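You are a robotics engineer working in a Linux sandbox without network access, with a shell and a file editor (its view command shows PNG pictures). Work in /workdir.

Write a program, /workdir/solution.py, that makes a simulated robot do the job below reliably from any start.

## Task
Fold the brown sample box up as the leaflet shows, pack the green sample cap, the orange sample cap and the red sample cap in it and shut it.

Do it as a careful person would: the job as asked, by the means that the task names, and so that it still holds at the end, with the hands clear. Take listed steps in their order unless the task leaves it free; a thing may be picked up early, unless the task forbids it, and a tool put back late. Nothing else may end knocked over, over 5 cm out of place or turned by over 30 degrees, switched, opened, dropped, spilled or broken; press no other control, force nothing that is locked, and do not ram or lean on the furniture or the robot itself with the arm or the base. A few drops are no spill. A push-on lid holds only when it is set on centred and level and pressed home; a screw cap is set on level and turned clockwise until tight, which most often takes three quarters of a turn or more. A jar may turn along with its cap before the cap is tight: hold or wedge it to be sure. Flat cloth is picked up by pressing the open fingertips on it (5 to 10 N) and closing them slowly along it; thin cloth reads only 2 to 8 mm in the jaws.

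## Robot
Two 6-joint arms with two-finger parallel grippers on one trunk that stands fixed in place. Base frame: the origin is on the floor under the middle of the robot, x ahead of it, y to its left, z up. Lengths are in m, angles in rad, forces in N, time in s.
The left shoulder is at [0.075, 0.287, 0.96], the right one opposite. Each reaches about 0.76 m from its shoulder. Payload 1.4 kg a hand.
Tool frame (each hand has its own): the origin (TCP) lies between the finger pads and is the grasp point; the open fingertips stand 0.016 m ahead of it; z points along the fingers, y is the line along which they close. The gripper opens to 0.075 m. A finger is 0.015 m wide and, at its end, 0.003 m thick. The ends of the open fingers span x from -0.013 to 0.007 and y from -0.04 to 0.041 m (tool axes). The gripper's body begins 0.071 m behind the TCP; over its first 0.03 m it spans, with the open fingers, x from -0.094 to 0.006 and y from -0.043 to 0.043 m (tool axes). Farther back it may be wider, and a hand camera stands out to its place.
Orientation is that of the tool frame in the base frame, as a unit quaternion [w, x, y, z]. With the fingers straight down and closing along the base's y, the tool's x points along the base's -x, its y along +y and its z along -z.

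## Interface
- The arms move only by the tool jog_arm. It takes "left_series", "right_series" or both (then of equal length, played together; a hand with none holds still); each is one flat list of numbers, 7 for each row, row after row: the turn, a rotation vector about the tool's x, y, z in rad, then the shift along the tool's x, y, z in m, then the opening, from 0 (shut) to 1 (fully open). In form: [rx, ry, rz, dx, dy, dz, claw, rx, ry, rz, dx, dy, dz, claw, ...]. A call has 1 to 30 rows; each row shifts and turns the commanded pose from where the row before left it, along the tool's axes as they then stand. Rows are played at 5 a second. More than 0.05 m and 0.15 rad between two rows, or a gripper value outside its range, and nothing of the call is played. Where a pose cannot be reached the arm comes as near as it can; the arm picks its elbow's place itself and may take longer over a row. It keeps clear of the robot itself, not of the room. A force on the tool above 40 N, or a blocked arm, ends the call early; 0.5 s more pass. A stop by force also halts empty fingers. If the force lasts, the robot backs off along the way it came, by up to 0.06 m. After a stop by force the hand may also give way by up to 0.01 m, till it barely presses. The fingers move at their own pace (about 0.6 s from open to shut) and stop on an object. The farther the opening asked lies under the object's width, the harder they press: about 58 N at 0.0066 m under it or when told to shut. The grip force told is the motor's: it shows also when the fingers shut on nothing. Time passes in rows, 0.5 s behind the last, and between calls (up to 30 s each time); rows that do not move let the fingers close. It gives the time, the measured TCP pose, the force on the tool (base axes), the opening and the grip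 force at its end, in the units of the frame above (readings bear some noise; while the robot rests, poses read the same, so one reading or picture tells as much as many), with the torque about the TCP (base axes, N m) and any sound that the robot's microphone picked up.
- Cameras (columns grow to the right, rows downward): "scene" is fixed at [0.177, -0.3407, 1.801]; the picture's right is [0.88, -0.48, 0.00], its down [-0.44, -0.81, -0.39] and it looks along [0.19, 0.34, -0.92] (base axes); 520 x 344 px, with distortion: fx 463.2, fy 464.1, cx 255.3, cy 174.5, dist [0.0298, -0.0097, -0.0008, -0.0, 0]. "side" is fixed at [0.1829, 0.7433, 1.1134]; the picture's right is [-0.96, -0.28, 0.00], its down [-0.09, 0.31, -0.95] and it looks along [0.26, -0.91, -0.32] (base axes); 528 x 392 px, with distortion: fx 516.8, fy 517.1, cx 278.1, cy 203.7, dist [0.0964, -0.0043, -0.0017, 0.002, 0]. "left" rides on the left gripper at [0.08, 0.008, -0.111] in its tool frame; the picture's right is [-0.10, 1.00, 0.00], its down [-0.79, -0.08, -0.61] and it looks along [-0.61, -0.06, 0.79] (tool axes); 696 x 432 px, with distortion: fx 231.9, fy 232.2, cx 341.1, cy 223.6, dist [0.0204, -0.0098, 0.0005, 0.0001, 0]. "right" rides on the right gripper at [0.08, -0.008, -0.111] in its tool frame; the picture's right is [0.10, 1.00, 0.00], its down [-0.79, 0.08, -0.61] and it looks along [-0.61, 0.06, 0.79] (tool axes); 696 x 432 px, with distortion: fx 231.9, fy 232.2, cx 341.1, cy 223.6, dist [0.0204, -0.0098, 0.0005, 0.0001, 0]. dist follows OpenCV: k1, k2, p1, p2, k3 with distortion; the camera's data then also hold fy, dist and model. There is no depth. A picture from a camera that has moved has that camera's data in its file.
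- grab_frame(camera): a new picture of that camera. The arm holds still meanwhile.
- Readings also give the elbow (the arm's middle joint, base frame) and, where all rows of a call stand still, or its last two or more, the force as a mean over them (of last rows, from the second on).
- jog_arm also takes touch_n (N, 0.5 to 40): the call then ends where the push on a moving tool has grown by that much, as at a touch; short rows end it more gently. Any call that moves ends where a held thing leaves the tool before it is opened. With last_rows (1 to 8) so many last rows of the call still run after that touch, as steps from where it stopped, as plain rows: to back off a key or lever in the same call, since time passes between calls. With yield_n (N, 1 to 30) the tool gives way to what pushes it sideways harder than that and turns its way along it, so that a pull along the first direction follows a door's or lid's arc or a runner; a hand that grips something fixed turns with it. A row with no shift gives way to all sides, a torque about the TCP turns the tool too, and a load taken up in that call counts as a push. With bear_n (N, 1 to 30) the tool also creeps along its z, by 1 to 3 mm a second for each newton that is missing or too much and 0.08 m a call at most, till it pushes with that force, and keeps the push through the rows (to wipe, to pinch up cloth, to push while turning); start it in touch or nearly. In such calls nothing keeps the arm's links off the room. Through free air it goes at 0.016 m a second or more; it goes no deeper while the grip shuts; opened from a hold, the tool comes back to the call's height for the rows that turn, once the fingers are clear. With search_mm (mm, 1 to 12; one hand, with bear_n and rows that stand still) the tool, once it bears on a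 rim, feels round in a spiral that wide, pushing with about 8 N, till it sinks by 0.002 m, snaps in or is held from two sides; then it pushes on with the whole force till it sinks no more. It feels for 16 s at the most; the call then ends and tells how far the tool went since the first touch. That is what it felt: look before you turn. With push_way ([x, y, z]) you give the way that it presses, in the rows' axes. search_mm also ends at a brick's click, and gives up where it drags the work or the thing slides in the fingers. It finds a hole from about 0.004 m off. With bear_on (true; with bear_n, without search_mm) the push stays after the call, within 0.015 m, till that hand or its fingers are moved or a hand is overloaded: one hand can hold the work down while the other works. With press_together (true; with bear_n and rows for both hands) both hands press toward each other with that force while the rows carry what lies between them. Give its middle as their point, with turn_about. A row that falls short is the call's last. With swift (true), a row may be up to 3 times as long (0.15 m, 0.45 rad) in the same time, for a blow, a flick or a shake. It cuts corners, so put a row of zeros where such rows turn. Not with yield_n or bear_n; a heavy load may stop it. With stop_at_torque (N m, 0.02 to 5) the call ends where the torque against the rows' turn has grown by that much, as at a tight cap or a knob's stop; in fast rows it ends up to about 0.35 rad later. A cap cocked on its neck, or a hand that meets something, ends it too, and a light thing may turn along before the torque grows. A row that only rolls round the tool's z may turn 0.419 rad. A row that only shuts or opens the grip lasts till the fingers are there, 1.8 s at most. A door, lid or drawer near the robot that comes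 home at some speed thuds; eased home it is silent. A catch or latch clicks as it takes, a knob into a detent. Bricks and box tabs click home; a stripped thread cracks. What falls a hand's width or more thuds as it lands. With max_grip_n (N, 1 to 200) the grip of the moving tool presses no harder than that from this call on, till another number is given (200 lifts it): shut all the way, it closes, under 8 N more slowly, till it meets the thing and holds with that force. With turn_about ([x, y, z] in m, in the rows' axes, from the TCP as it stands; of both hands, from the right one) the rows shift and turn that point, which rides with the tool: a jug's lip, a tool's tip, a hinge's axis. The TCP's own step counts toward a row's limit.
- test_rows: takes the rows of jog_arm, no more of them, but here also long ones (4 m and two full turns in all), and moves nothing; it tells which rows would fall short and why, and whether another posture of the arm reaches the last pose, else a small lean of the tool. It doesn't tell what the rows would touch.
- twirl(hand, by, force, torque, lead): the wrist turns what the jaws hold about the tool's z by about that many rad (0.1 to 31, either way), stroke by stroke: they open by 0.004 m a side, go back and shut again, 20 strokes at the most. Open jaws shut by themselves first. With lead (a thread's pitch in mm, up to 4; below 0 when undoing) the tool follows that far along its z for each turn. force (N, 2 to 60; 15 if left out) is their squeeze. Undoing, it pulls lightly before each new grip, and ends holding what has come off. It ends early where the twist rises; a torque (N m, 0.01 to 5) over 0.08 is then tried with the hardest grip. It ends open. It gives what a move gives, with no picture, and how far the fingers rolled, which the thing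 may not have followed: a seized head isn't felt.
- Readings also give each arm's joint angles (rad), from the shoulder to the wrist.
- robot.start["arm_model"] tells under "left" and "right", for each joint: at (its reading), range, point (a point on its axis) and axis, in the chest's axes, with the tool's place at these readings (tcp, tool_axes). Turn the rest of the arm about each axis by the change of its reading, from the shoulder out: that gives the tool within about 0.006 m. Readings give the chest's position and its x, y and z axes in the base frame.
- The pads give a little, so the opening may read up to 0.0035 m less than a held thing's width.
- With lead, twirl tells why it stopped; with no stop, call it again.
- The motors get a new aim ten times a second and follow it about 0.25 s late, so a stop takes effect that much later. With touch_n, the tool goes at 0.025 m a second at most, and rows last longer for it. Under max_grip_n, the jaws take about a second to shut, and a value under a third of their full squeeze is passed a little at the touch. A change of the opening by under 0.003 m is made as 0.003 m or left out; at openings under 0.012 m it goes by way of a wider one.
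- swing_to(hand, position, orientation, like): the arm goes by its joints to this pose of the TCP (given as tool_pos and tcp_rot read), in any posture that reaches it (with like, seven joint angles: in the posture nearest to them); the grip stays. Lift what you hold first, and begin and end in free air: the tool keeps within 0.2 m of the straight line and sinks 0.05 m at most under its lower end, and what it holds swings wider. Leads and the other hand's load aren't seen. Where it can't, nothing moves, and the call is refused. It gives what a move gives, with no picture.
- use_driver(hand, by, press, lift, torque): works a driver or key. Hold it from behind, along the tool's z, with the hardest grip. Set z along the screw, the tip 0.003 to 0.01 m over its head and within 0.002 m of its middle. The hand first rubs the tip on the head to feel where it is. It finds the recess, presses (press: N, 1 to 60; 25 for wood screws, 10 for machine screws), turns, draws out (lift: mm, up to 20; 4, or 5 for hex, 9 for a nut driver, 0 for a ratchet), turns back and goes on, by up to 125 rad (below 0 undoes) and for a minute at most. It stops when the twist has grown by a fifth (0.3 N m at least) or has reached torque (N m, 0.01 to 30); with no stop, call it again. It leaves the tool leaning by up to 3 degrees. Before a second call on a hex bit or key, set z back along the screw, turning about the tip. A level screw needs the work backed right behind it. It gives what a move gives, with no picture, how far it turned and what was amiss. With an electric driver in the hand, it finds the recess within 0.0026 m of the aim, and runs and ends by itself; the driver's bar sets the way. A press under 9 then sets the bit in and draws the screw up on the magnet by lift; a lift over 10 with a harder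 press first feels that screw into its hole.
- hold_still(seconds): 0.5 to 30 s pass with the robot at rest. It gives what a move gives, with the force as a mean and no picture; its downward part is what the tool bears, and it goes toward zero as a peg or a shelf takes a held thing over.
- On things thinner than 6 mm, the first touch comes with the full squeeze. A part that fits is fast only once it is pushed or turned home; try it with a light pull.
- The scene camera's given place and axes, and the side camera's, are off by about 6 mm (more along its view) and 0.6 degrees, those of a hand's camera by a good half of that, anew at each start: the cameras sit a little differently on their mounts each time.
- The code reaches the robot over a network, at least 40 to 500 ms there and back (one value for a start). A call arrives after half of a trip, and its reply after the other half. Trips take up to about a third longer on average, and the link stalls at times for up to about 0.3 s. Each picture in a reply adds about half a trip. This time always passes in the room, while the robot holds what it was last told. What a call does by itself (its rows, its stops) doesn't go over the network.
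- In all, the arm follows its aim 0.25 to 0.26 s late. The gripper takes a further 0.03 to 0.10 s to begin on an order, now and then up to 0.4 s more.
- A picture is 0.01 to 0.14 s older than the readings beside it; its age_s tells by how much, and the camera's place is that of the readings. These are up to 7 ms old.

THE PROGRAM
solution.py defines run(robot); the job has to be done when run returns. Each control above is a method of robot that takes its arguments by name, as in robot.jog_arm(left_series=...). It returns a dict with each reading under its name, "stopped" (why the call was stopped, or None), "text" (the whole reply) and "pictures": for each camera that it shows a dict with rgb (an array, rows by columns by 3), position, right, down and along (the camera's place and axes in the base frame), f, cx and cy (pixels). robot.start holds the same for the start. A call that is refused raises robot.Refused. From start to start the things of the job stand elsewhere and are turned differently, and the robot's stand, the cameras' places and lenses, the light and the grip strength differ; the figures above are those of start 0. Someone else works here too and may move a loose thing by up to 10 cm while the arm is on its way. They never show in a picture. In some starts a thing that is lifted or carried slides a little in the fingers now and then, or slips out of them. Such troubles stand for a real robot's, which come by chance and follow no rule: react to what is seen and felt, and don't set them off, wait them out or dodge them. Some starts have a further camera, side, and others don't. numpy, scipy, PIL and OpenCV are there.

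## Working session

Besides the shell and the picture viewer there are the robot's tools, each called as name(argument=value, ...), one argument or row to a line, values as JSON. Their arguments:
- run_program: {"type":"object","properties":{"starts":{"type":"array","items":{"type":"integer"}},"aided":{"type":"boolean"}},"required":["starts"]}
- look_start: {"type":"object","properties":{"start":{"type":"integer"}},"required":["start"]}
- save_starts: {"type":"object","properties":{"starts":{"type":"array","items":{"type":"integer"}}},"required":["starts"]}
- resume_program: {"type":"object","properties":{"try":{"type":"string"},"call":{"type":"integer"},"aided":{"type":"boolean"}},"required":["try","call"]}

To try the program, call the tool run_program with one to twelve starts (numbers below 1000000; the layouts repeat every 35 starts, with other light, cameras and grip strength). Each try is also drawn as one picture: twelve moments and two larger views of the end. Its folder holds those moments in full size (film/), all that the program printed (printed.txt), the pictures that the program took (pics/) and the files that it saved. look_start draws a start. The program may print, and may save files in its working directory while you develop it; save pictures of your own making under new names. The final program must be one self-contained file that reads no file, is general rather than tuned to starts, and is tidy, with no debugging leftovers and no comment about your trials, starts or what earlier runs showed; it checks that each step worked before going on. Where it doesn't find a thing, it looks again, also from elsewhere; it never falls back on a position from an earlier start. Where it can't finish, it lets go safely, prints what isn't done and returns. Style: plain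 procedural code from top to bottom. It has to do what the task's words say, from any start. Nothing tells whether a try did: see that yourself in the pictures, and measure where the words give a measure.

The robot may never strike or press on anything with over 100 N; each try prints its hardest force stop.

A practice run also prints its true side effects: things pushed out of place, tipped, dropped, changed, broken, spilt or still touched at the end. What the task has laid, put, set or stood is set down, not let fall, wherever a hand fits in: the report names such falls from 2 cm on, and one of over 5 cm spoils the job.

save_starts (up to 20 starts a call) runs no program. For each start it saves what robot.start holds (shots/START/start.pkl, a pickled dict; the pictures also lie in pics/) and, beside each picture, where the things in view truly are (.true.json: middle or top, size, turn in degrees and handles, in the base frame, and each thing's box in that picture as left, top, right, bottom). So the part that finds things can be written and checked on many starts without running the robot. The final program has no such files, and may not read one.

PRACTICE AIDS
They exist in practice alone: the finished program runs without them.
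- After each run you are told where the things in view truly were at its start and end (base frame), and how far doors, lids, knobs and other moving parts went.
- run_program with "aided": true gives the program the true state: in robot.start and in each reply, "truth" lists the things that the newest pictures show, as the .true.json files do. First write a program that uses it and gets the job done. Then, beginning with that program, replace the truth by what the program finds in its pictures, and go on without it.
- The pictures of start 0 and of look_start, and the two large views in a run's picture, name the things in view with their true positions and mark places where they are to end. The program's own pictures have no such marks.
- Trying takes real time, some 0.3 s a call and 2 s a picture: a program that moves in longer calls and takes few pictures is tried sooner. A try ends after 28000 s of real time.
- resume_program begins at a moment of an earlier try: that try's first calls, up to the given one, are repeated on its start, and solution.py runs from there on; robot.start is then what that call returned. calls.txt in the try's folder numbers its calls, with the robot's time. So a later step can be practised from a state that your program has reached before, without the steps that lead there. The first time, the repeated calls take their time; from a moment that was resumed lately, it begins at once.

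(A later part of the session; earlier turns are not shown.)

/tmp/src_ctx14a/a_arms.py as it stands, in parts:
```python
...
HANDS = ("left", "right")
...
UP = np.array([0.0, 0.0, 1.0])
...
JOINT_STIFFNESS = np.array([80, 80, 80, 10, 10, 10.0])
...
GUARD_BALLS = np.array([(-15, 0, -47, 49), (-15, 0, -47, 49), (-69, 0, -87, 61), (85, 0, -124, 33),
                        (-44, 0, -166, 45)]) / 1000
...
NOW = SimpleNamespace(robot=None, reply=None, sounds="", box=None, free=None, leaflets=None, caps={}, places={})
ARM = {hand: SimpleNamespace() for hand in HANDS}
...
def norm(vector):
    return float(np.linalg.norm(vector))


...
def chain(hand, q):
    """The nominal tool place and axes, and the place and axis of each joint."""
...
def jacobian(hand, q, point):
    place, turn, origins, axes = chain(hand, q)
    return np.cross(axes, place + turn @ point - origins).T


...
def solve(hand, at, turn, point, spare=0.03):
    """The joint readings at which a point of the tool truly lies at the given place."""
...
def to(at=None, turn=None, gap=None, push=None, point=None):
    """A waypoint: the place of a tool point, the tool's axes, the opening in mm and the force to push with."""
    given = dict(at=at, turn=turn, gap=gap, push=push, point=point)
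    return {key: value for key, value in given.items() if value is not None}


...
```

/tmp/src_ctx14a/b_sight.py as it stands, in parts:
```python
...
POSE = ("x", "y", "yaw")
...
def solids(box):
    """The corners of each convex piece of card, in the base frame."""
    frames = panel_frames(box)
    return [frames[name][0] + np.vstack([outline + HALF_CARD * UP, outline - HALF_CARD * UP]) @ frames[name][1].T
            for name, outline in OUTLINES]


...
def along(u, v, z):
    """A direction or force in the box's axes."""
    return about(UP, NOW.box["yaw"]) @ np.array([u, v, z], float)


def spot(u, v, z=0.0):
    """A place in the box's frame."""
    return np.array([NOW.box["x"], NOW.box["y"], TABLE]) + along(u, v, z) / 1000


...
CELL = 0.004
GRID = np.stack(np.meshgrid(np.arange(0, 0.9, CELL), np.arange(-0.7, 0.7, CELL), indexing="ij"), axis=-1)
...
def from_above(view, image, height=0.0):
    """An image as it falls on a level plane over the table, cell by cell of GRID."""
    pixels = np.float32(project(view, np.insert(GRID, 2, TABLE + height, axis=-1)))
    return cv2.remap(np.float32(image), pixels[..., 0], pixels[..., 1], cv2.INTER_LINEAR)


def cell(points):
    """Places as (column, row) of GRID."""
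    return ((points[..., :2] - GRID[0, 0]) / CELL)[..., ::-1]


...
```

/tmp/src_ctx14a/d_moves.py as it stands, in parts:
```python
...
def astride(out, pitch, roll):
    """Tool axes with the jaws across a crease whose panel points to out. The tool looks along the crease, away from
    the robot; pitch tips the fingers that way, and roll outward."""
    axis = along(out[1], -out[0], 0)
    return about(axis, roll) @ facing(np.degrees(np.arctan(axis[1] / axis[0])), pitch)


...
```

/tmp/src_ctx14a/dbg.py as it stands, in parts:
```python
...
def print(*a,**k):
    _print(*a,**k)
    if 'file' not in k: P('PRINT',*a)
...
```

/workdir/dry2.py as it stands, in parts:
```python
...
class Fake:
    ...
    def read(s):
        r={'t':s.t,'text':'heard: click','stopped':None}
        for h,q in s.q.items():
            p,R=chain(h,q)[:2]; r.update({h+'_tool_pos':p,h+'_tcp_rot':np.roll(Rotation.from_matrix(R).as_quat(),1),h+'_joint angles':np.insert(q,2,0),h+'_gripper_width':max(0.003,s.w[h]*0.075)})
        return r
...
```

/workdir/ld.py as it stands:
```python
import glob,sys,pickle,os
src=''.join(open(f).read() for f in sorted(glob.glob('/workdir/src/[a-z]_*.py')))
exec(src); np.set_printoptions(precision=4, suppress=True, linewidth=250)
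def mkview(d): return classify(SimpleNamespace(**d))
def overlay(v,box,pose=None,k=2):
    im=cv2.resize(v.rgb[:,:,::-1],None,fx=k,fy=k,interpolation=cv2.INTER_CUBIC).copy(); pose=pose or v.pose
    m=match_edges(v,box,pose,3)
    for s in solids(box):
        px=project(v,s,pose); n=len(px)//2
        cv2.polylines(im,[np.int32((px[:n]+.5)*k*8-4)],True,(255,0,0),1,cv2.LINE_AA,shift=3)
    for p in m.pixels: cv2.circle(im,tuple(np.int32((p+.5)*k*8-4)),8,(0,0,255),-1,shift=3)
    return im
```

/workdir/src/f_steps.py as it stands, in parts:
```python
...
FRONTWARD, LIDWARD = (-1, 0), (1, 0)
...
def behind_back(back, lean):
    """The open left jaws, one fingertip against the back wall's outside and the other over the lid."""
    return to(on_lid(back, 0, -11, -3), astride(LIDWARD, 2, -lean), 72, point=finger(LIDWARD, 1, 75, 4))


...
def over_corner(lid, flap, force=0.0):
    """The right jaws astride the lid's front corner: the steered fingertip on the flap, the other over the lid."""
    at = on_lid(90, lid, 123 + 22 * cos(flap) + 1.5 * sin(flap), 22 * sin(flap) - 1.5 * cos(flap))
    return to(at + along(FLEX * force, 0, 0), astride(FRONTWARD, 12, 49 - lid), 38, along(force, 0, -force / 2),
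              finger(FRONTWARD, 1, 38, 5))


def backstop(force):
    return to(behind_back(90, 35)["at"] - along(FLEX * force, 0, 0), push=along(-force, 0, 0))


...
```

View /workdir/v/a.png

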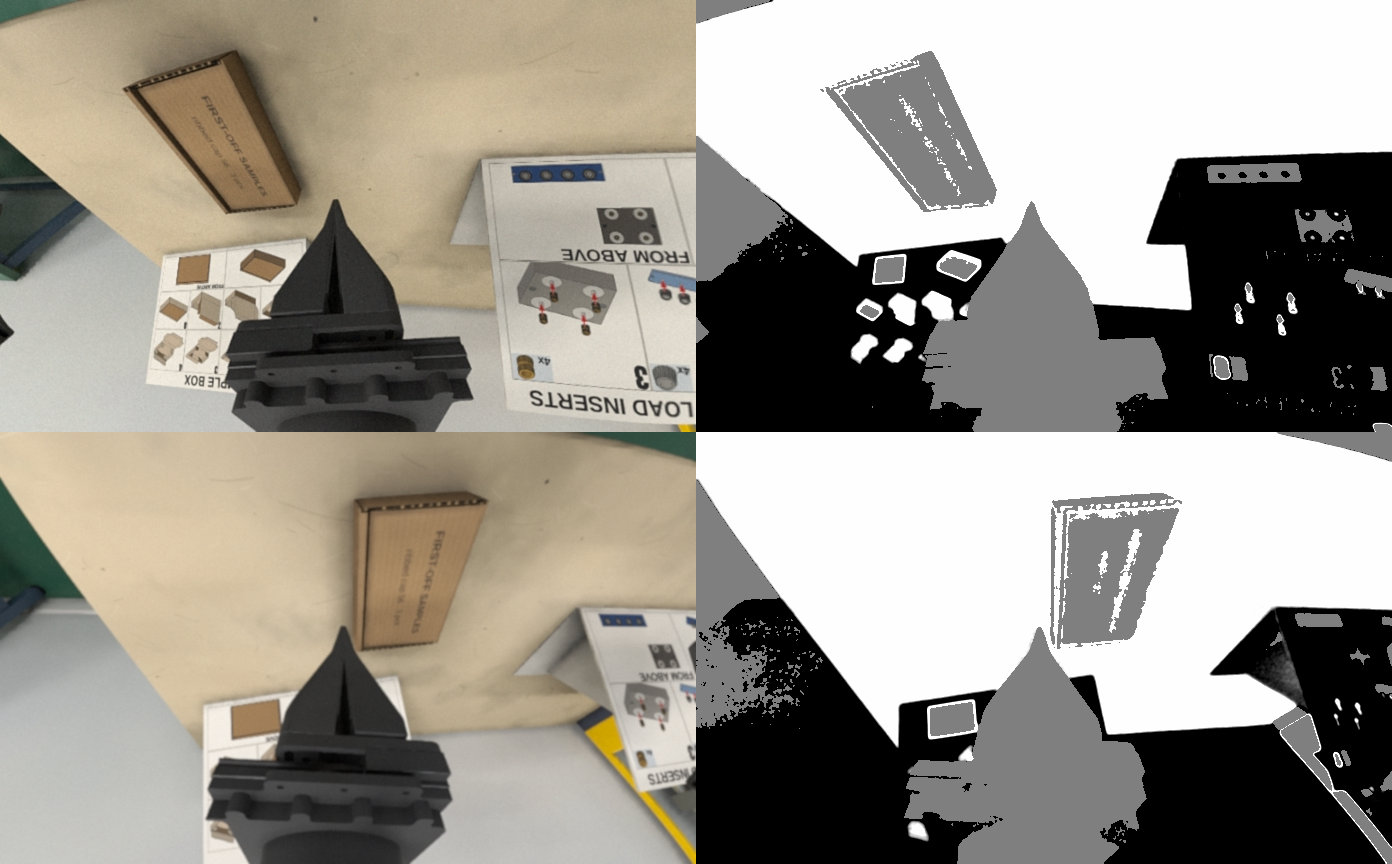

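```bash
cd /workdir; cat > t.py <<'E'
exec(open('ld.py').read())
import multiprocessing as mp
def level(view):
    logs = np.log(cv2.GaussianBlur(np.float32(view.rgb), (0, 0), 0.8) + 2)
    red, green, blue = np.moveaxis(logs, -1, 0)
    w = red - blue
    beige = (np.abs(green - (red + blue) / 2) < 0.12) & (red > np.log(30))
    near = (np.abs(GRID - (0.4, 0)) < (0.22, 0.4)).all(-1) & (from_above(view, beige) > 0.99)
    light, warmth = from_above(view, red)[near], from_above(view, w)[near]
    lg = red - np.percentile(np.append(light, 0), 80)
    bright = from_above(view, lg)[near] > -0.7
    counts = gaussian_filter1d(np.histogram(warmth[bright], 80, (0, 0.8))[0] + 1.0, 1.5)
    return (8 + np.argmax(counts[8:46] * counts[26:64]) + 0.5) / 100, (np.argmax(counts)+.5)/100
def one(folder):
    out={}
    for f in sorted(glob.glob(folder+'/views/*.pkl')):
        v=SimpleNamespace(**pickle.load(open(f,'rb'))); out.setdefault(v.camera,[]).append((v.n,*level(v)))
    s=folder[-12:]
    for c,a in out.items():
        a=np.array(a); m=np.median(a[:,1]); bad=a[np.abs(a[:,1]-m)>0.035]
        s+=f'\n   {c} n{len(a)} med{m:.3f} first8 {np.median(a[:8,1]):.3f} rng {np.percentile(a[:,1],[5,95]).round(3)} bad '+' '.join(f'{int(n)}:{x:.2f}' for n,x,_ in bad)
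    return s
with mp.Pool(4) as p: print('\n'.join(p.map(one,sorted(glob.glob('runs/067*')))))
E
python3 t.py
```

```text
/067_start36
   scene n1 med0.275 first8 0.275 rng [0.275 0.275] bad 
   left n44 med0.305 first8 0.295 rng [0.295 0.315] bad 
   right n48 med0.365 first8 0.360 rng [0.355 0.375] bad 89:0.18
/067_start38
   scene n2 med0.270 first8 0.270 rng [0.266 0.274] bad 
   left n55 med0.265 first8 0.260 rng [0.255 0.278] bad 80:0.09
   right n61 med0.255 first8 0.245 rng [0.245 0.265] bad 107:0.17
/067_start46
   scene n1 med0.235 first8 0.235 rng [0.235 0.235] bad 
   left n44 med0.205 first8 0.205 rng [0.195 0.215] bad 
   right n48 med0.205 first8 0.195 rng [0.195 0.215] bad 
/067_start47
   scene n1 med0.275 first8 0.275 rng [0.275 0.275] bad 
   left n47 med0.175 first8 0.175 rng [0.165 0.185] bad 
   right n52 med0.215 first8 0.215 rng [0.215 0.225] bad 
/067_start49
   scene n11 med0.225 first8 0.225 rng [0.215 0.225] bad 
   left n43 med0.165 first8 0.165 rng [0.165 0.175] bad 
   right n52 med0.185 first8 0.185 rng [0.185 0.195] bad 
/067_start51
   scene n2 med0.200 first8 0.200 rng [0.196 0.204] bad 
   left n54 med0.205 first8 0.195 rng [0.195 0.208] bad 
   right n59 med0.195 first8 0.195 rng [0.195 0.206] bad 
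/067_start55
   scene n4 med0.245 first8 0.245 rng [0.236 0.245] bad 
   left n32 med0.225 first8 0.225 rng [0.225 0.235] bad 
   right n32 med0.215 first8 0.205 rng [0.205 0.215] bad 
/067_start63
   scene n1 med0.305 first8 0.305 rng [0.305 0.305] bad 
   left n44 med0.315 first8 0.305 rng [0.305 0.325] bad 
   right n49 med0.365 first8 0.355 rng [0.355 0.375] bad 89:0.14
/067_start67
   scene n4 med0.205 first8 0.205 rng [0.196 0.205] bad 
   left n55 med0.215 first8 0.215 rng [0.205 0.225] bad 
   right n62 med0.235 first8 0.235 rng [0.235 0.245] bad 
/067_start72
   scene n1 med0.185 first8 0.185 rng [0.185 0.185] bad 
   left n50 med0.285 first8 0.285 rng [0.095 0.295] bad 62:0.10 87:0.10 90:0.10 93:0.10 95:0.10 97:0.10 99:0.10 101:0.10 103:0.10
   right n53 med0.265 first8 0.260 rng [0.085 0.275] bad 92:0.09 100:0.09 102:0.09 104:0.09
/067_start77
   scene n5 med0.235 first8 0.235 rng [0.235 0.245] bad 
   left n54 med0.265 first8 0.265 rng [0.255 0.275] bad 
   right n63 med0.265 first8 0.255 rng [0.255 0.275] bad 57:0.09
/067_start78
   scene n1 med0.205 first8 0.205 rng [0.205 0.205] bad 
   left n44 med0.215 first8 0.210 rng [0.205 0.224] bad 
   right n48 med0.185 first8 0.185 rng [0.185 0.195] bad 
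```

```bash
cd /workdir; grep -B3 -A3 "meet the other arm" runs/063_start12/out.txt | cut -c1-220; tail -25 runs/067_start63/calls.txt | cut -c1-200 | head -8; for s in runs/067*; do echo $s $(grep -A2 "^fit_arms 1[0-9]" $s/out.txt | tail -2 | tr -s ' ' | cut -c1-70); done; sed -n 1,60p dry2.py
```

```text
tuck_flap:11     t1662 r[-60 -0 48] e[-4 -0 4] w38 F[-4 -1 8] RS90 LFE90 RFE90 LBE90 RBE90 FW91 WT89 IW90 BW90 lid80 LF64 RW89 box[7 -4 1.4]
close_lid:3      t1665 r[-57 -1 49] e[6 -1 5] w38 F[-4 5 12] RS90 LFE90 RFE90 LBE90 RBE90 WT89 IW90 BW90 lid87 LF22 RW89 box[6 -3 1.4]
draw_back:2      t1675 l[81 -12 64] e[-9 -12 13] w72 F[-2 -3 -0] RS90 LFE90 RFE90 LBE90 RBE90 WT89 IW90 BW90 lid88 LF4 RW89 box[6 -4 1.8]
  !! 1676.8 ['left hand out of reach, approached as far as the arm can: row 2 (row 2: the arm would meet the other arm; short by 0.014 m and 0.017 rad)']
lift_off:1       t1677 l[87 -3 69] e[0 0 0] w72 F[-0 2 -2] RS90 LFE90 RFE90 LBE90 RBE90 WT89 IW90 BW90 lid88 LF4 RW89 box[6 -4 1.8]
Traceback (most recent call last):
  File "solution.py", line 1664, in guarded
587 1263.3 s jog_arm
588 1264.7 s jog_arm
589 1266.1 s jog_arm
590 1267.5 s jog_arm
591 1270.3 s jog_arm
592 1273.2 s jog_arm
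593 1275.7 s jog_arm
594 1277.1 s jog_arm
runs/067_start36 left [ 2.1 1.5 0.4 -4.8 -1.7 0.6] [-3.6 2.2 6.1] [-0.2 -1.3] [ 1.4 -3 right [-3.6 1.3 0.9 3.7 -2. 0.8] [ 3.7 -1.3 -1.4] [ 0. -1.4] [-1.8 2.
runs/067_start38 left [-0.3 0.8 1.1 2.4 -0.8 1.9] [ 0.7 2.9 -1.5] [-0.4 -1.3] [-3.6 -5 right [0.4 0.8 1.3 1.3 0.2 1.9] [ 0. -2.8 -0.6] [ 0.3 -1.5] [ 4.7 2.7
runs/067_start46 left [-1.5 1.6 0. 1.2 1.3 -0.3] [ 2.5 -1.7 0.8] [-0.3 -1.3] [0.2 0.8 right [ 1. 0.8 0.6 -4.8 -1.6 -2.4] [-3.4 0.8 2.6] [ 0.2 -1.2] [-2.4 1
runs/067_start47 left [ 0.5 1.6 -0.3 0.5 -0.4 -2.4] [-0.9 -0.7 -0.4] [-0.1 -1.4] [ 4.5 right [-0.7 1.1 0.7 1.2 0.2 0.1] [ 1. 1.1 -0.2] [ 0.4 -1.2] [-4.8 1.3
runs/067_start49 left [-0. 1.5 -0.5 -2.6 -1.6 1.1] [-1. 2.2 0.9] [-0.4 -1.1] [ 5. -1.5 right [-0.8 0. 0.7 -2.2 -0.8 1.7] [ 0.2 -1.9 0.4] [-0.1 -0.7] [-1. 1.
runs/067_start51 left [ 0.1 1. 0.5 -4.3 -2. -1.2] [-1.7 1.8 2.4] [-0.3 -1.1] [0.6 1.4 right [-1.2 1.2 0.5 -1.8 -1.2 0.7] [ 1.1 -1.3 1. ] [ 0.2 -1.4] [2.8 1
runs/067_start55 left [-1. 0.8 -0.1 3.2 0. 0.5] [ 1.1 -0.9 -0.9] [-0.5 -0.3] [-0.4 -1. right [ 1.2 1. 0.6 -0.3 1.5 1.3] [-0.7 1. 1.2] [ 0. -1.3] [3.5 1.8 0.
runs/067_start63 left [-1.6 -0.1 0.4 6.3 1.5 1.8] [ 3.3 2. -5.6] [-0.2 -0.4] [-0.3 -1. right [ 2. 1.4 0.5 -1.3 -0.6 4.6] [-2.7 -2.3 2.3] [ 0.3 -1.6] [ 3.3 -
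runs/067_start67 left [-0.7 1.3 0.5 0.3 -1. 4. ] [0.1 2. 1.1] [-0.3 -1.3] [-1.1 -0.1 - right [-0.2 0.6 0. 0.3 -1.2 -0.4] [-0.2 -2.3 -1.8] [ 0.1 -1. ] [-1.6
runs/067_start72 left [-0. 1.6 -0.3 0.8 2.1 -1.3] [ 1.1 -1.4 0. ] [-0.4 -1.3] [3.5 2.2 right [ 0.5 0.4 0.4 -1.7 -0.3 -0.5] [-1.2 0.8 1.5] [-0.1 -1. ] [ 1. -
runs/067_start77 left [-0.8 0.5 0.1 0.6 -0.3 2.7] [ 0.8 0.2 -1.7] [-0.2 -0.8] [-1.2 -0 right [ 0.8 1.4 0.2 -2.1 0.8 0.5] [-1. -0.5 3.3] [ 0.2 -1.3] [-0.3 0.
runs/067_start78 left [ 1.9 0.7 1.2 -5.2 2. -0.1] [-1.9 -2.2 5.3] [ 0.1 -1.1] [-2.4 1. right [-1.2 0.6 0.7 -0.1 1.7 0.6] [1.6 2.5 0.3] [ 0.3 -1.1] [-3.3 -2.
"dry run with an ideal robot: reach and clearances.  dry2.py [-v] layouts"
import sys
exec(open('ld.py').read())
MAPS=pickle.load(open('maps.pkl','rb'))
def spheres(h,q,w):
    p,R,O,A=chain(h,q); L=[(x,y,-90,22) for x in(-75,-44,-13) for y in(-24,24)]+[(88,0,-111,32),(40,0,-115,12),(-44,0,-130,35),(-44,0,-166,40)]
    L+=[(x,s*(w/2+t),z,r) for s in(1,-1) for x,t,z,r in((-2,0,4,8),(-10,0,-18,14),(-22,-4,-48,22))]
    L=np.array(L)/1e3; C=list(p+L[:,:3]@R.T); r=list(L[:,3])
    for t in np.linspace(0,1,6): C.append(O[3]+(O[2]-O[3])*t); r.append(0.04)
    K=np.vstack([p+np.array(((-20,0,-45),(-80,0,-86),(-10,0,-86),(80,0,-111),(-44,0,-120),(-44,0,-166)))/1e3@R.T,O[3]])
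    return np.array(C),np.array(r),K
RB=np.array([44,51,35,28,40,45,45])/1e3; RA=np.array([25,23,22,0,54,67,45])/1e3
def body(h,q,w):
    p,R=chain(h,q)[:2]; k=p+GUARD_BALLS[:,:3]@R.T+np.outer((1,-1,0,0,0),R[:,1])*w*0.0375
    return (np.minimum(np.linalg.norm(np.maximum(np.abs(k)-TRUNK,0),axis=1),np.linalg.norm(np.maximum(np.abs(k-shoulder(h))-0.048*UP,0),axis=1)-0.04)-GUARD_BALLS[:,3]).min()
def wedge(C,foot,y0,y1,xs):
    "distance to an A-frame: foot x, half width xs, y range, 0.26 high"
    dx=np.abs(C[:,0]-foot-xs); z=C[:,2]-TABLE; n=np.array([0.26,xs])/np.hypot(0.26,xs)
    d=np.maximum(np.maximum((foot+0.27*z-C[:,0])*0.965,C[:,0]-foot-2*xs),z-0.26); dy=np.maximum(np.maximum(y0-C[:,1],C[:,1]-y1),0)
    return np.where(dy>0,np.hypot(np.maximum(d,0),dy),d)
def caller():
    f=sys._getframe(1); L=[]
    while f.f_code.co_name!='run':
        if f.f_code.co_name not in ('play','move','go','travel','servo','settle','<lambda>','jog_arm','achieve','act'): L.append(f.f_code.co_name)
        f=f.f_back
    return '<'.join(L[:4])
def step():
    f=sys._getframe(1)
    while f.f_back.f_code.co_name!='run': f=f.f_back
    return f.f_code.co_name
QUE={h:[] for h in HANDS}; _target=target
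def target(h,q,aim): QUE[h].append(q); return _target(h,q,aim)
JOINT_PLAY=JOINT_PLAY*0
class Fake:
    class Refused(Exception): pass
    def __init__(s):
        s.q={h:inverse(h,np.array([0.29,SIDE[h]*0.29,0.93]),facing(0)) for h in HANDS}; s.c={h:chain(h,q)[:2] for h,q in s.q.items()}; s.w={h:1 for h in s.q}; s.t=0; s.start=s.read(); s.worst={}; s.qc=dict(s.q); s.pics=0; s.calls=0; s.T={}
    def read(s):
        r={'t':s.t,'text':'heard: click','stopped':None}
        for h,q in s.q.items():
            p,R=chain(h,q)[:2]; r.update({h+'_tool_pos':p,h+'_tcp_rot':np.roll(Rotation.from_matrix(R).as_quat(),1),h+'_joint angles':np.insert(q,2,0),h+'_gripper_width':max(0.003,s.w[h]*0.075)})
        return r
    def jog_arm(s,**kw):
        rows={h:np.reshape(kw[h+'_series'],(-1,7)) for h in s.q if h+'_series' in kw}; who=caller()
        for i in range(len(next(iter(rows.values())))):
            s.t+=0.2
            for h,r in rows.items():
                p,R=s.c[h]; s.c[h]=(p+R@r[i,3:6],R@rot(r[i,:3])); s.w[h]=r[i,6]; qc=inverse(h,*s.c[h]); s.qc[h]=qc; s.q[h]=QUE[h].pop(0)
            (A,a,_),(B,b,_)=[spheres(h,s.q[h]+sag(h,s.q[h]),s.w[h]*75) for h in s.q]; KA,KB=[spheres(h,s.qc[h],0)[2] for h in s.q]
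            m={'arms':min((np.linalg.norm(A[:,None]-B,axis=2)-a[:,None]-b).min(),(np.linalg.norm(KA[:,None]-KB,axis=2)-RA[:,None]-RA).min())-0.012,'plate':min(body(h,s.qc[h],s.w[h]) for h in s.q)}
            C=np.vstack([A,B]); r=np.r_[a,b]; hi=np.r_[0:10,22:32]
            m['table']=(C[hi,2]-TABLE-r[hi]).min()+0.005
            m['leafL']=(wedge(C,s.xe+0.225,s.ye+0.785,2,0.1)-r).min(); m['leafB']=(wedge(C,s.foot,-0.3,0.15,0.1)-r).min()
            if 'cap' not in who: m['caps']=min((np.hypot(np.maximum(np.linalg.norm(C[:,:2]-p,axis=1)-0.029,0),np.maximum(C[:,2]-TABLE-0.026,0))-r).min() for p in NOW.caps.values()) if NOW.caps else 1
            S=[x for x in solids(NOW.box) if x[:,2].max()>TABLE+0.015]
            if S:
                Pp=np.vstack([np.linspace(x[j],x[(j+1)%len(x)],8) for x in S for j in range(len(x))]+[np.linspace(a,b,8) for x in S if len(x)==8 for a,b in zip(np.linspace(x[0],x[1],8),np.linspace(x[3],x[2],8))]); hb=np.r_[0:10,16:32,38:44]
                if not who.startswith('carry_stroke'): m['box']=(np.linalg.norm(C[hb,None]-Pp,axis=2)-r[hb,None]).min()
                if who.startswith(('come','survey','locate','rest','pack')): hf=np.r_[10:16,32:38]; hf=np.r_[10:16] if list(rows)==['left'] else np.r_[32:38] if list(rows)==['right'] else hf; m['fing']=(np.linalg.norm(C[hf,None]-Pp,axis=2)-r[hf,None]).min()
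            for k,v in m.items(): s.worst[who,k]=min(s.worst.get((who,k),(1,'')),(v,' '.join(h[0]+str(np.round(ARM[h].aim['at']*100).astype(int)) for h in rows)))
```

```bash
cd /workdir; cat > t.py <<'E'
exec(open('ld.py').read())
def load(folder):
    S=pickle.load(open(sorted(glob.glob(folder+'/states/*.pkl'))[-3],'rb')); vars(NOW).update(S['now'])
    for h in HANDS: vars(ARM[h]).update(S['arm'][h])
def balls(h,w):
    q=solve(h,w['at'],w['turn'],w['point']); q=q+jacobian(h,q,w['point']).T@w['push']/JOINT_STIFFNESS
    p,R,O,A=chain(h,q)
    return np.vstack([p+GUARD_BALLS[:,:3]@R.T+np.outer((1,-1,0,0,0),R[:,1])*w['gap']/2000,O[3],O[4]])
r=np.r_[GUARD_BALLS[:,3],0.045,0.045]
def gaps(L,R):
    G=(np.linalg.norm(balls('left',L)[:,None]-balls('right',R),axis=2)-r[:,None]-r)*1e3
    o=np.argsort(G.ravel())[:4]
    return ' '.join(f'{i//7}-{i%7}:{G.ravel()[i]:.0f}' for i in o)
if __name__=='__main__':
  for f in sorted(glob.glob('runs/067*')):
    load(f); NOW.box.update(zip(POSE,NOW.places['lid']))
    R=dict(over_corner(78,100),**to(spot(-63,0,44.5),astride(FRONTWARD,12,3),push=-9*UP))
    L=dict(behind_back(90,35),**backstop(3))
    L2=dict(behind_back(90,48),push=along(-3,0,0))
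    print(f[-7:],gaps(L,R),'|',gaps(L2,R),'| tuck',gaps(dict(L,**backstop(6)),over_corner(78,100,6.5)))
E
python3 t.py
```

```text
start36 1-2:-48 1-0:-32 1-1:-4 2-2:-1 | 1-2:-25 1-0:-14 1-1:18 2-2:24 | tuck 1-0:-45 1-2:-21 1-1:-13 0-0:12
start38 1-2:-47 1-0:-29 2-2:-10 1-4:-6 | 1-2:-21 1-0:-10 1-4:12 1-6:13 | tuck 1-0:-43 1-2:-20 1-1:-6 0-0:-2
start46 1-2:-24 1-0:-15 1-4:2 1-6:2 | 1-2:2 1-0:7 1-4:23 1-6:23 | tuck 1-0:-29 1-2:-1 1-1:9 0-0:13
start47 1-2:-36 1-0:-20 1-4:8 1-6:8 | 1-2:-10 1-0:1 1-4:26 1-6:26 | tuck 1-0:-38 1-2:-11 1-1:-3 0-0:15
start49 1-2:-38 1-0:-26 2-2:2 1-1:4 | 1-2:-15 1-0:-6 1-4:26 1-6:26 | tuck 1-0:-36 1-2:-13 1-1:1 0-0:13
start51 1-2:-39 1-0:-27 1-1:4 2-2:4 | 1-2:-16 1-0:-7 1-1:26 1-4:29 | tuck 1-0:-37 1-2:-14 1-1:-1 0-0:15
start55 1-2:-32 1-0:-18 1-4:1 1-6:2 | 1-2:-6 1-0:4 1-4:22 1-6:22 | tuck 1-0:-37 1-2:-10 1-1:0 0-0:9
start63 1-2:-33 1-0:-14 1-4:-8 1-6:-8 | 1-2:-5 1-0:8 1-4:14 1-6:14 | tuck 1-0:-35 1-2:-12 1-1:3 0-0:5
start67 1-2:-39 1-0:-25 2-2:-4 1-4:-1 | 1-2:-15 1-0:-6 1-4:17 1-6:17 | tuck 1-0:-46 1-2:-18 1-1:-9 0-0:4
start72 1-2:-27 1-0:-13 1-4:6 1-6:6 | 1-2:0 1-0:9 1-4:26 1-6:27 | tuck 1-0:-28 1-2:-2 1-1:10 0-0:17
start77 1-2:-28 1-0:-16 1-4:6 1-6:6 | 1-2:-3 1-0:5 1-4:25 1-6:25 | tuck 1-0:-38 1-2:-8 1-1:-1 0-0:14
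start78 1-2:-31 1-0:-16 1-1:15 2-2:15 | 1-2:-6 1-0:4 1-4:37 1-6:37 | tuck 1-0:-28 1-2:-4 1-1:6 0-0:25
```

```bash
cd /workdir; cat > t.py <<'E'
exec(open('ld.py').read())
ims=[]
XE={l:x for x,L in {.15:(14,3,16,21,1,8,30),.2:(2,27,33,0,6,13,17,5,9,19,12),.25:(11,29,18,22,25,26,15,4,10,23,28),.3:(20,24,31,32,34,7)}.items() for l in L}
for f in sorted(glob.glob('runs/067*')):
    S=pickle.load(open(sorted(glob.glob(f+'/states/*.pkl'))[1],'rb')); fr=S['now']['free']; st=int(f.split('start')[1])
    im=cv2.cvtColor(np.uint8(fr*200),cv2.COLOR_GRAY2BGR); r=int(round((XE[st%35]+S['off'][0])/CELL)); im[r]=(0,0,255)
    vars(NOW).update(S['now']); 
    for s in solids(NOW.box): cv2.polylines(im,[np.int32(cell(s[:len(s)//2])*8)],True,(255,0,0),1,shift=3)
    im=im[::-1,::-1].copy(); cv2.putText(im,str(st),(5,20),0,.6,(0,255,0),1); ims.append(im)
cv2.imwrite('v/a.png',np.vstack([np.hstack(ims[i:i+4]) for i in (0,4,8)]))
E
python3 t.py
```

```text
(no output)
```

View /workdir/v/a.png

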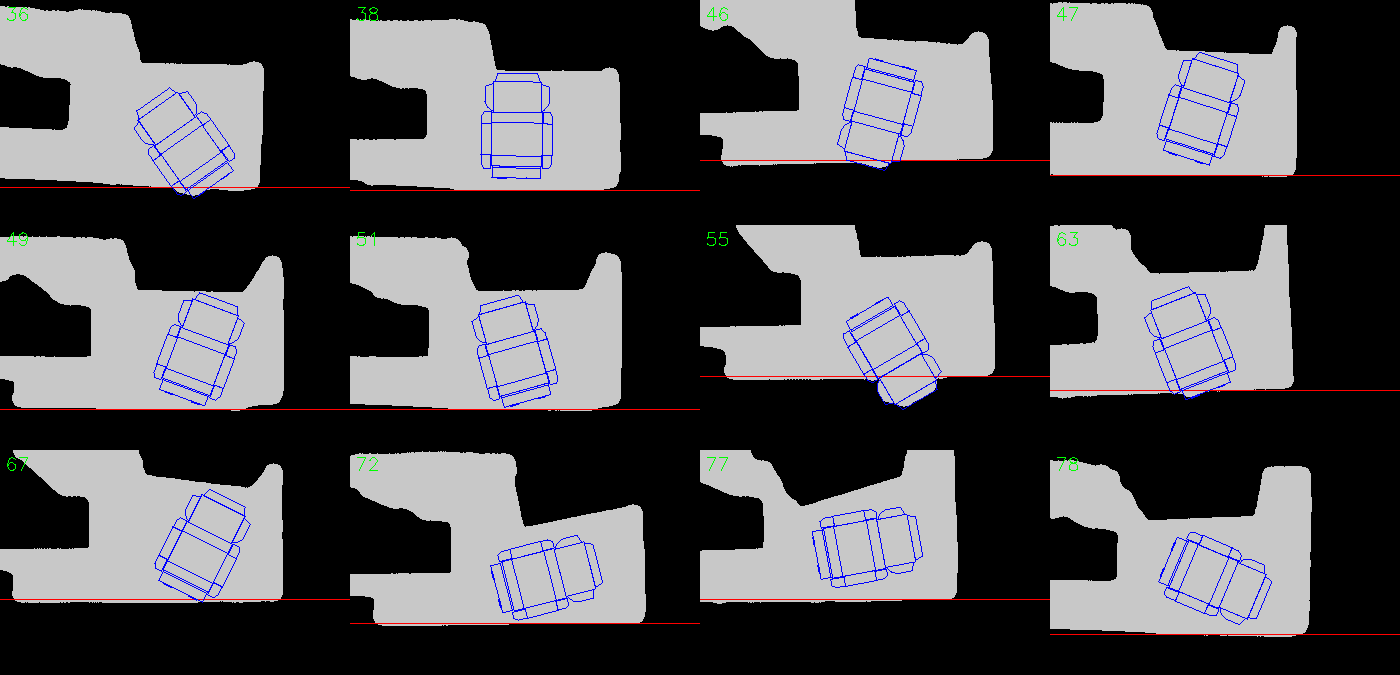

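```bash
cd /workdir; sed -n 57,84p runs/067_start77/out.txt | cut -c1-200; grep -B6 -A4 "left the tool" runs/06[5-7]*/out.txt | grep -B7 -A3 "carry_cap:18" | cut -c1-260 | head -30; grep -n "holding the cap" runs/06[0-7]*/out.txt | cut -c1-120
```

```text
carry_cap:23     t107 l[-400 -58 90] e[-2 3 -1] w66 F[0 -0 -1]  box[-0 0 0.1]
## state 47 t107 real235 cap
MOVE CAP orange [ 0.3637 -0.1595] -> [ 0.604 -0.284]
come:3           t110 r[209 -183 90] e[-1 -1 1] w75 F[0 -1 1] l[-259 -186 172] e[-0 4 2] w66 F[-1 3 1]  box[-0 0 0.0]
carry_cap:3      t112 r[209 -181 79] e[-1 1 0] w75 F[1 0 2]  box[-0 0 0.0]
  cap orange 1 [ 0.3641 -0.158 ] [3.9 0.3]
carry_cap:8      t115 r[209 -179 38] e[0 2 3] w75 F[-0 0 2]  box[-0 0 0.0]
carry_cap:9      t117 r[208 -180 35] e[-0 1 -0] w75 F[0 -0 2]  box[-0 0 0.0]
carry_cap:10     t119 r[207 -182 7] e[-1 -1 -2] w75 F[0 1 2]  box[-0 0 0.0]
carry_cap:13     t125 r[206 -184 5] e[-2 -3 -4] w0 F[0 0 2]  box[-0 0 0.0]
PRINT orange cap: the right hand isn't holding the cap, or holds card with it
back_off:11      t126 l[-257 -189 171] e[0 -1 -0] w74 F[-0 1 1]  box[-0 0 0.0]
leave:2          t128 l[-255 -184 209] e[3 5 -2] w74 F[-1 1 -1]  box[0 -0 -0.0]
back_off:11      t130 r[207 -184 5] e[1 0 -0] w20 F[-0 1 -0]  box[0 -0 -0.0]
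leave:2          t132 r[204 -193 44] e[0 4 0] w20 F[-0 2 1]  box[-0 0 0.0]
rise:5           t133 r[202 -189 130] e[-2 8 0] w20 F[1 -0 -2]  box[-0 0 0.0]
locate:6         t136 l[-244 -173 169] e[2 0 -1] w74 F[-1 0 2] r[325 -277 169] e[0 0 -1] w75 F[-0 -0 -2]  box[0 0 0.0]
  cap orange 3 [ 0.3577 -0.2504] [ 4.5 -1.1]
come:3           t141 r[297 -211 84] e[-1 -7 -5] w75 F[1 0 2] l[-258 -187 174] e[1 3 4] w74 F[2 3 1]  box[0 0 0.0]
carry_cap:3      t143 r[298 -205 76] e[0 -1 -3] w75 F[0 0 2]  box[0 0 0.0]
  cap orange 1 [ 0.3588 -0.2507] [ 5.6 -1.4]
carry_cap:8      t146 r[299 -204 34] e[0 -1 -1] w75 F[-0 0 2]  box[0 0 0.0]
carry_cap:10     t148 r[298 -203 8] e[-1 -0 -1] w75 F[0 0 2]  box[0 0 0.0]
carry_cap:13     t151 r[298 -205 7] e[-1 -2 -2] w57 F[0 1 2]  box[0 0 0.0]
carry_cap:15     t156 r[376 32 45] e[0 -0 2] w57 F[-1 -8 0]  box[-0 -0 -0.1]
carry_cap:17     t158 r[376 33 45] e[0 1 2] w57 F[-0 1 2]  box[0 0 0.0]
carry_cap:18     t160 r[374 34 12] e[-2 2 1] w57 F[0 1 2]  box[-0 -0 -0.1]
carry_cap:23     t162 r[374 33 82] e[-1 1 -9] w66 F[0 -1 -2]  box[0 0 0.0]
runs/067_start49/out.txt-carry_cap:8      t1063 r[-43 42 39] e[2 1 4] w75 F[1 1 3] LFE90 RFE90 LBE74 WT91 IW88 box[-136 7 40.9]
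runs/067_start49/out.txt-carry_cap:9      t1065 r[-47 40 37] e[-3 -1 2] w75 F[0 0 5] LFE90 RFE90 LBE74 RBE96 WT91 IW88 box[-136 7 41.0]
runs/067_start49/out.txt-carry_cap:10     t1067 r[-43 40 6] e[1 -1 -3] w75 F[0 -0 2] LFE90 RFE90 LBE74 RBE108 WT91 IW88 box[-137 6 40.8]
runs/067_start49/out.txt-carry_cap:13     t1070 r[-42 40 5] e[3 -1 -4] w56 F[-0 -0 2] LFE90 RFE90 LBE74 RBE94 WT91 IW88 box[-137 6 40.8]
runs/067_start49/out.txt-carry_cap:15     t1075 r[-234 109 42] e[1 -3 -1] w56 F[1 -3 -1] LFE90 RFE90 LBE74 WT91 IW88 box[-175 22 46.4]
runs/067_start49/out.txt-carry_cap:17     t1077 r[-235 113 44] e[-0 1 1] w56 F[-1 1 -1] LFE90 RFE90 LBE74 WT91 IW88 box[-175 22 46.4]
runs/067_start49/out.txt:  !! 1080.3 ['stopped in row 6 (right hand): the held thing left the tool; the commanded pose is now the measured one']
runs/067_start49/out.txt-carry_cap:18     t1082 r[-238 115 9] e[-3 3 -2] w2 F[-1 -0 2] LFE90 RFE90 LBE74 WT91 IW88 box[-271 12 -8.1] z1 tilt1
runs/067_start49/out.txt-PRINT green cap: the right hand isn't holding the cap, or holds card with it
runs/067_start49/out.txt-  !! 1083.0 ['heard: thud, thud']
runs/067_start49/out.txt-back_off:11      t1083 l[358 35 176] e[-0 -1 0] w75 F[0 -1 0] LFE90 RFE90 LBE74 WT91 IW88 box[-271 12 -8.0]
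runs/062_start4/out.txt:51:PRINT orange cap: the right hand isn't holding the cap
runs/067_start49/out.txt:480:PRINT green cap: the right hand isn't holding the cap, or holds card with it
runs/067_start49/out.txt:497:PRINT green cap: the right hand isn't holding the cap, or holds card with it
runs/067_start49/out.txt:516:PRINT green cap: the right hand isn't holding the cap, or holds card with it
runs/067_start67/out.txt:473:PRINT green cap: the right hand isn't holding the cap, or holds card with it
runs/067_start77/out.txt:67:PRINT orange cap: the right hand isn't holding the cap, or holds card with it
```

```bash
cd /workdir; ./sv.sh 067_start38 067_start77 067_start67 | cut -c1-900
```

```text
== 067_start38

0 t0 step finding the things
36 t74 step the sides cap:green cap:orange cap:red | drag: 273,-21,358@90 | drag: 313,32,290@100 | drag: 370,15,224@110 | drag: 377,-3,195@120 | drag: 409,36,194@130 | pinch:@142 | pinch:LS22@154 | fold:LS90 LFE-15 LBE-15@168 | carry: 412,-32,166@179 | pinch:@191 | pinch:@203 | pinch:RS14@215 | fold:RS89 RFE-13 RBE-14@229
229 t470 step the ears | carry: 410,-34,166@240 | fold_ear:LFE89(86)@259 | fold_ear:LFE87 LBE87@278 | carry: 409,37,194@289 | fold_ear:RFE88@308 | fold_ear:RBE59(86)@327
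327 t707 step the front wall | carry:RBE87 343,-37,98@338 | pinch:@350 | pinch:@362 | pinch:WT2@374 | pinch:WT12@386 | pinch:RBE88(85) WT20@398 | raise_front:FW50 WT22(18)@417 <!! 913.4 ['stopped in row 2 (right hand): the held thing left the tool; the commanded pose is now the measured one']> | roll_front:WT57 IW63@449 | roll_front:WT57(54)@482 <!! 1042.0 ['stopped in row 5 (right hand): the held thing left the tool; the commanded pose is now the measured one']> <!! 1049.9 ['heard: click, click']> | roll_front:RFE87(90) FW89 WT54(89) IW63(90)@514
514 t1070 step the back wall cap:green cap:green | carry_cap:WT89 IW91@540 | carry:RS92(89) 364,-107,98@551 | raise_lid:LFE87(90) RBE88 BW43@576
576 t1220 step the wings and the flap | carry: 367,-75,136@587 | carry:RS91 379,10,224@598 | fold_on_lid:LW90@616 | carry: 366,-59,134@627 | fold_on_lid:RW89@645 | carry: 370,-5,85@656 | fold_on_lid:RS92(89) LF60@675
675 t1456 step packing the caps | carry:RBE89(86) 363,-108,98@686 cap:green | carry_cap:@700 cap:orange | carry_cap:@715 cap:red <red cap: it isn't where it was> | carry_cap:@741
741 t1586 step shutting the lid | close_lid:RBE89 BW87 lid100(96) LF60(84)@771 <The box is folded, packed and shut.>
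772 t1660 end
== 067_start77

0 t0 step finding the things
36 t80 step the sides cap:green cap:orange <orange cap: the right hand isn't holding the cap, or holds card with it> cap:red | drag: 424,62,281@94 | drag: 477,30,215@104 | drag: 397,45,198@114 | drag: 411,36,194@124 | pinch:LS8@136 | pinch:LS28@148 | fold:LS90 LFE-14 LBE-13@162 | carry: 409,-33,167@173 | pinch:RS6@185 | pinch:RS26@195 | fold:RS89 RFE-15 RBE-18@209
209 t460 step the ears | fold_ear:LS89(87) LFE86@228 | fold_ear:LS89 LBE87@247 | carry: 413,34,194@258 | fold_ear:RFE90(86)@277 | fold_ear:RFE87 RBE60(86)@296
296 t690 step the front wall cap:red <red cap: it doesn't get down to its place> | carry:RBE87 418,17,98@336 | pinch:@348 | pinch:WT1@359 | pinch:WT9@369 | pinch:WT14@381 | raise_front:FW50 WT24(18)@398 <!! 941.2 ['stopped in row 2 (right hand): the held thing left the tool; the commanded pose is now the measured one']> <!! 944.8 ['stopped in row 2 (right hand): the held thing left the tool; the commanded pose is now the measured one']> <!! 955.5 ['heard: click, click']> | roll_front:FW88 WT89(84) IW91(94)@429
429 t979 step the back wall cap:green cap:green | carry_cap:RFE87(90)@455 | carry: 420,2,99@466 | raise_lid:BW46@491
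491 t1136 step the wings and the flap | carry: 416,4,136@502 | carry: 424,3,189@513 | carry: 424,10,225@524 | fold_on_lid:LW90@542 | carry: 422,-6,171@553 | carry: 420,-21,135@564 | fold_on_lid:RW91@582 | carry: 418,-3,86@592 | fold_on_lid:LFE87(90) LF56@611
611 t1428 step packing the caps | carry: 418,-3,98@622 cap:green | carry_cap:@637 cap:orange | carry_cap:@652 cap:red <red cap: the fingers don't get down beside it> <red cap: the fingers don't get down beside it> | carry_cap:@695
695 t1600 step shutting the lid | close_lid:RS93(90) BW87 lid91(96) LF84@725 <The box is folded, packed and shut.>
726 t1678 end
== 067_start67

0 t0 step finding the things
36 t77 step the sides cap:green cap:orange cap:red | drag: 380,1,332@79 | drag: 363,28,278@89 | drag: 429,26,278@99 | drag: 473,-12,213@109 | drag: 404,43,195@119 | pinch:LS3@131 | pinch:LS21@142 | fold:LS88 LFE-14 LBE-15@156 | carry: 407,-35,166@167 | pinch:RS5@179 | pinch:RS22@190 | fold:RS89 RFE-15 RBE-17@204
204 t435 step the ears | fold_ear:LFE88@223 | fold_ear:LBE95(86)@242 | carry:LBE87 409,33,195@253 | fold_ear:RFE91(86)@272 | fold_ear:RFE87 RBE87@291
291 t660 step the front wall | carry: 416,-15,137@302 | carry: 424,-47,98@313 | pinch:@323 | pinch:@335 | pinch:WT6@347 | pinch:WT16@359 | raise_front:FW49 WT23(18)@378 <!! 872.3 ['stopped in row 2 (right hand): the held thing left the tool; the commanded pose is now the measured one']> <!! 885.6 ['heard: click, click']> | roll_front:RFE87(90) FW88 WT89 IW91@410
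410 t908 step the back wall cap:green <green cap: it doesn't get down to its place> <green cap: the right hand isn't holding the cap, or holds card with it> cap:green <green cap: the fingers don't get down beside it> | carry_cap:@485 | carry: 412,-48,98@496 | raise_lid:BW45@521
521 t1146 step the wings and the flap | carry: 411,-34,137@532 | carry: 414,-13,189@543 | carry: 416,11,226@554 | fold_on_lid:LW88@572 | carry: 422,-4,172@583 | carry: 413,-22,135@594 | fold_on_lid:RW90@612 | carry: 412,-2,86@623 | fold_on_lid:LF55@642
642 t1432 step packing the caps | carry:LFE87(90) 411,-53,98@652 cap:green | carry_cap:@667 cap:orange | carry_cap:@682 cap:red | carry_cap:@697
697 t1552 step shutting the lid | close_lid:BW88 lid90(96) LF84@727 <The box is folded, packed and shut.>
728 t1627 end
```

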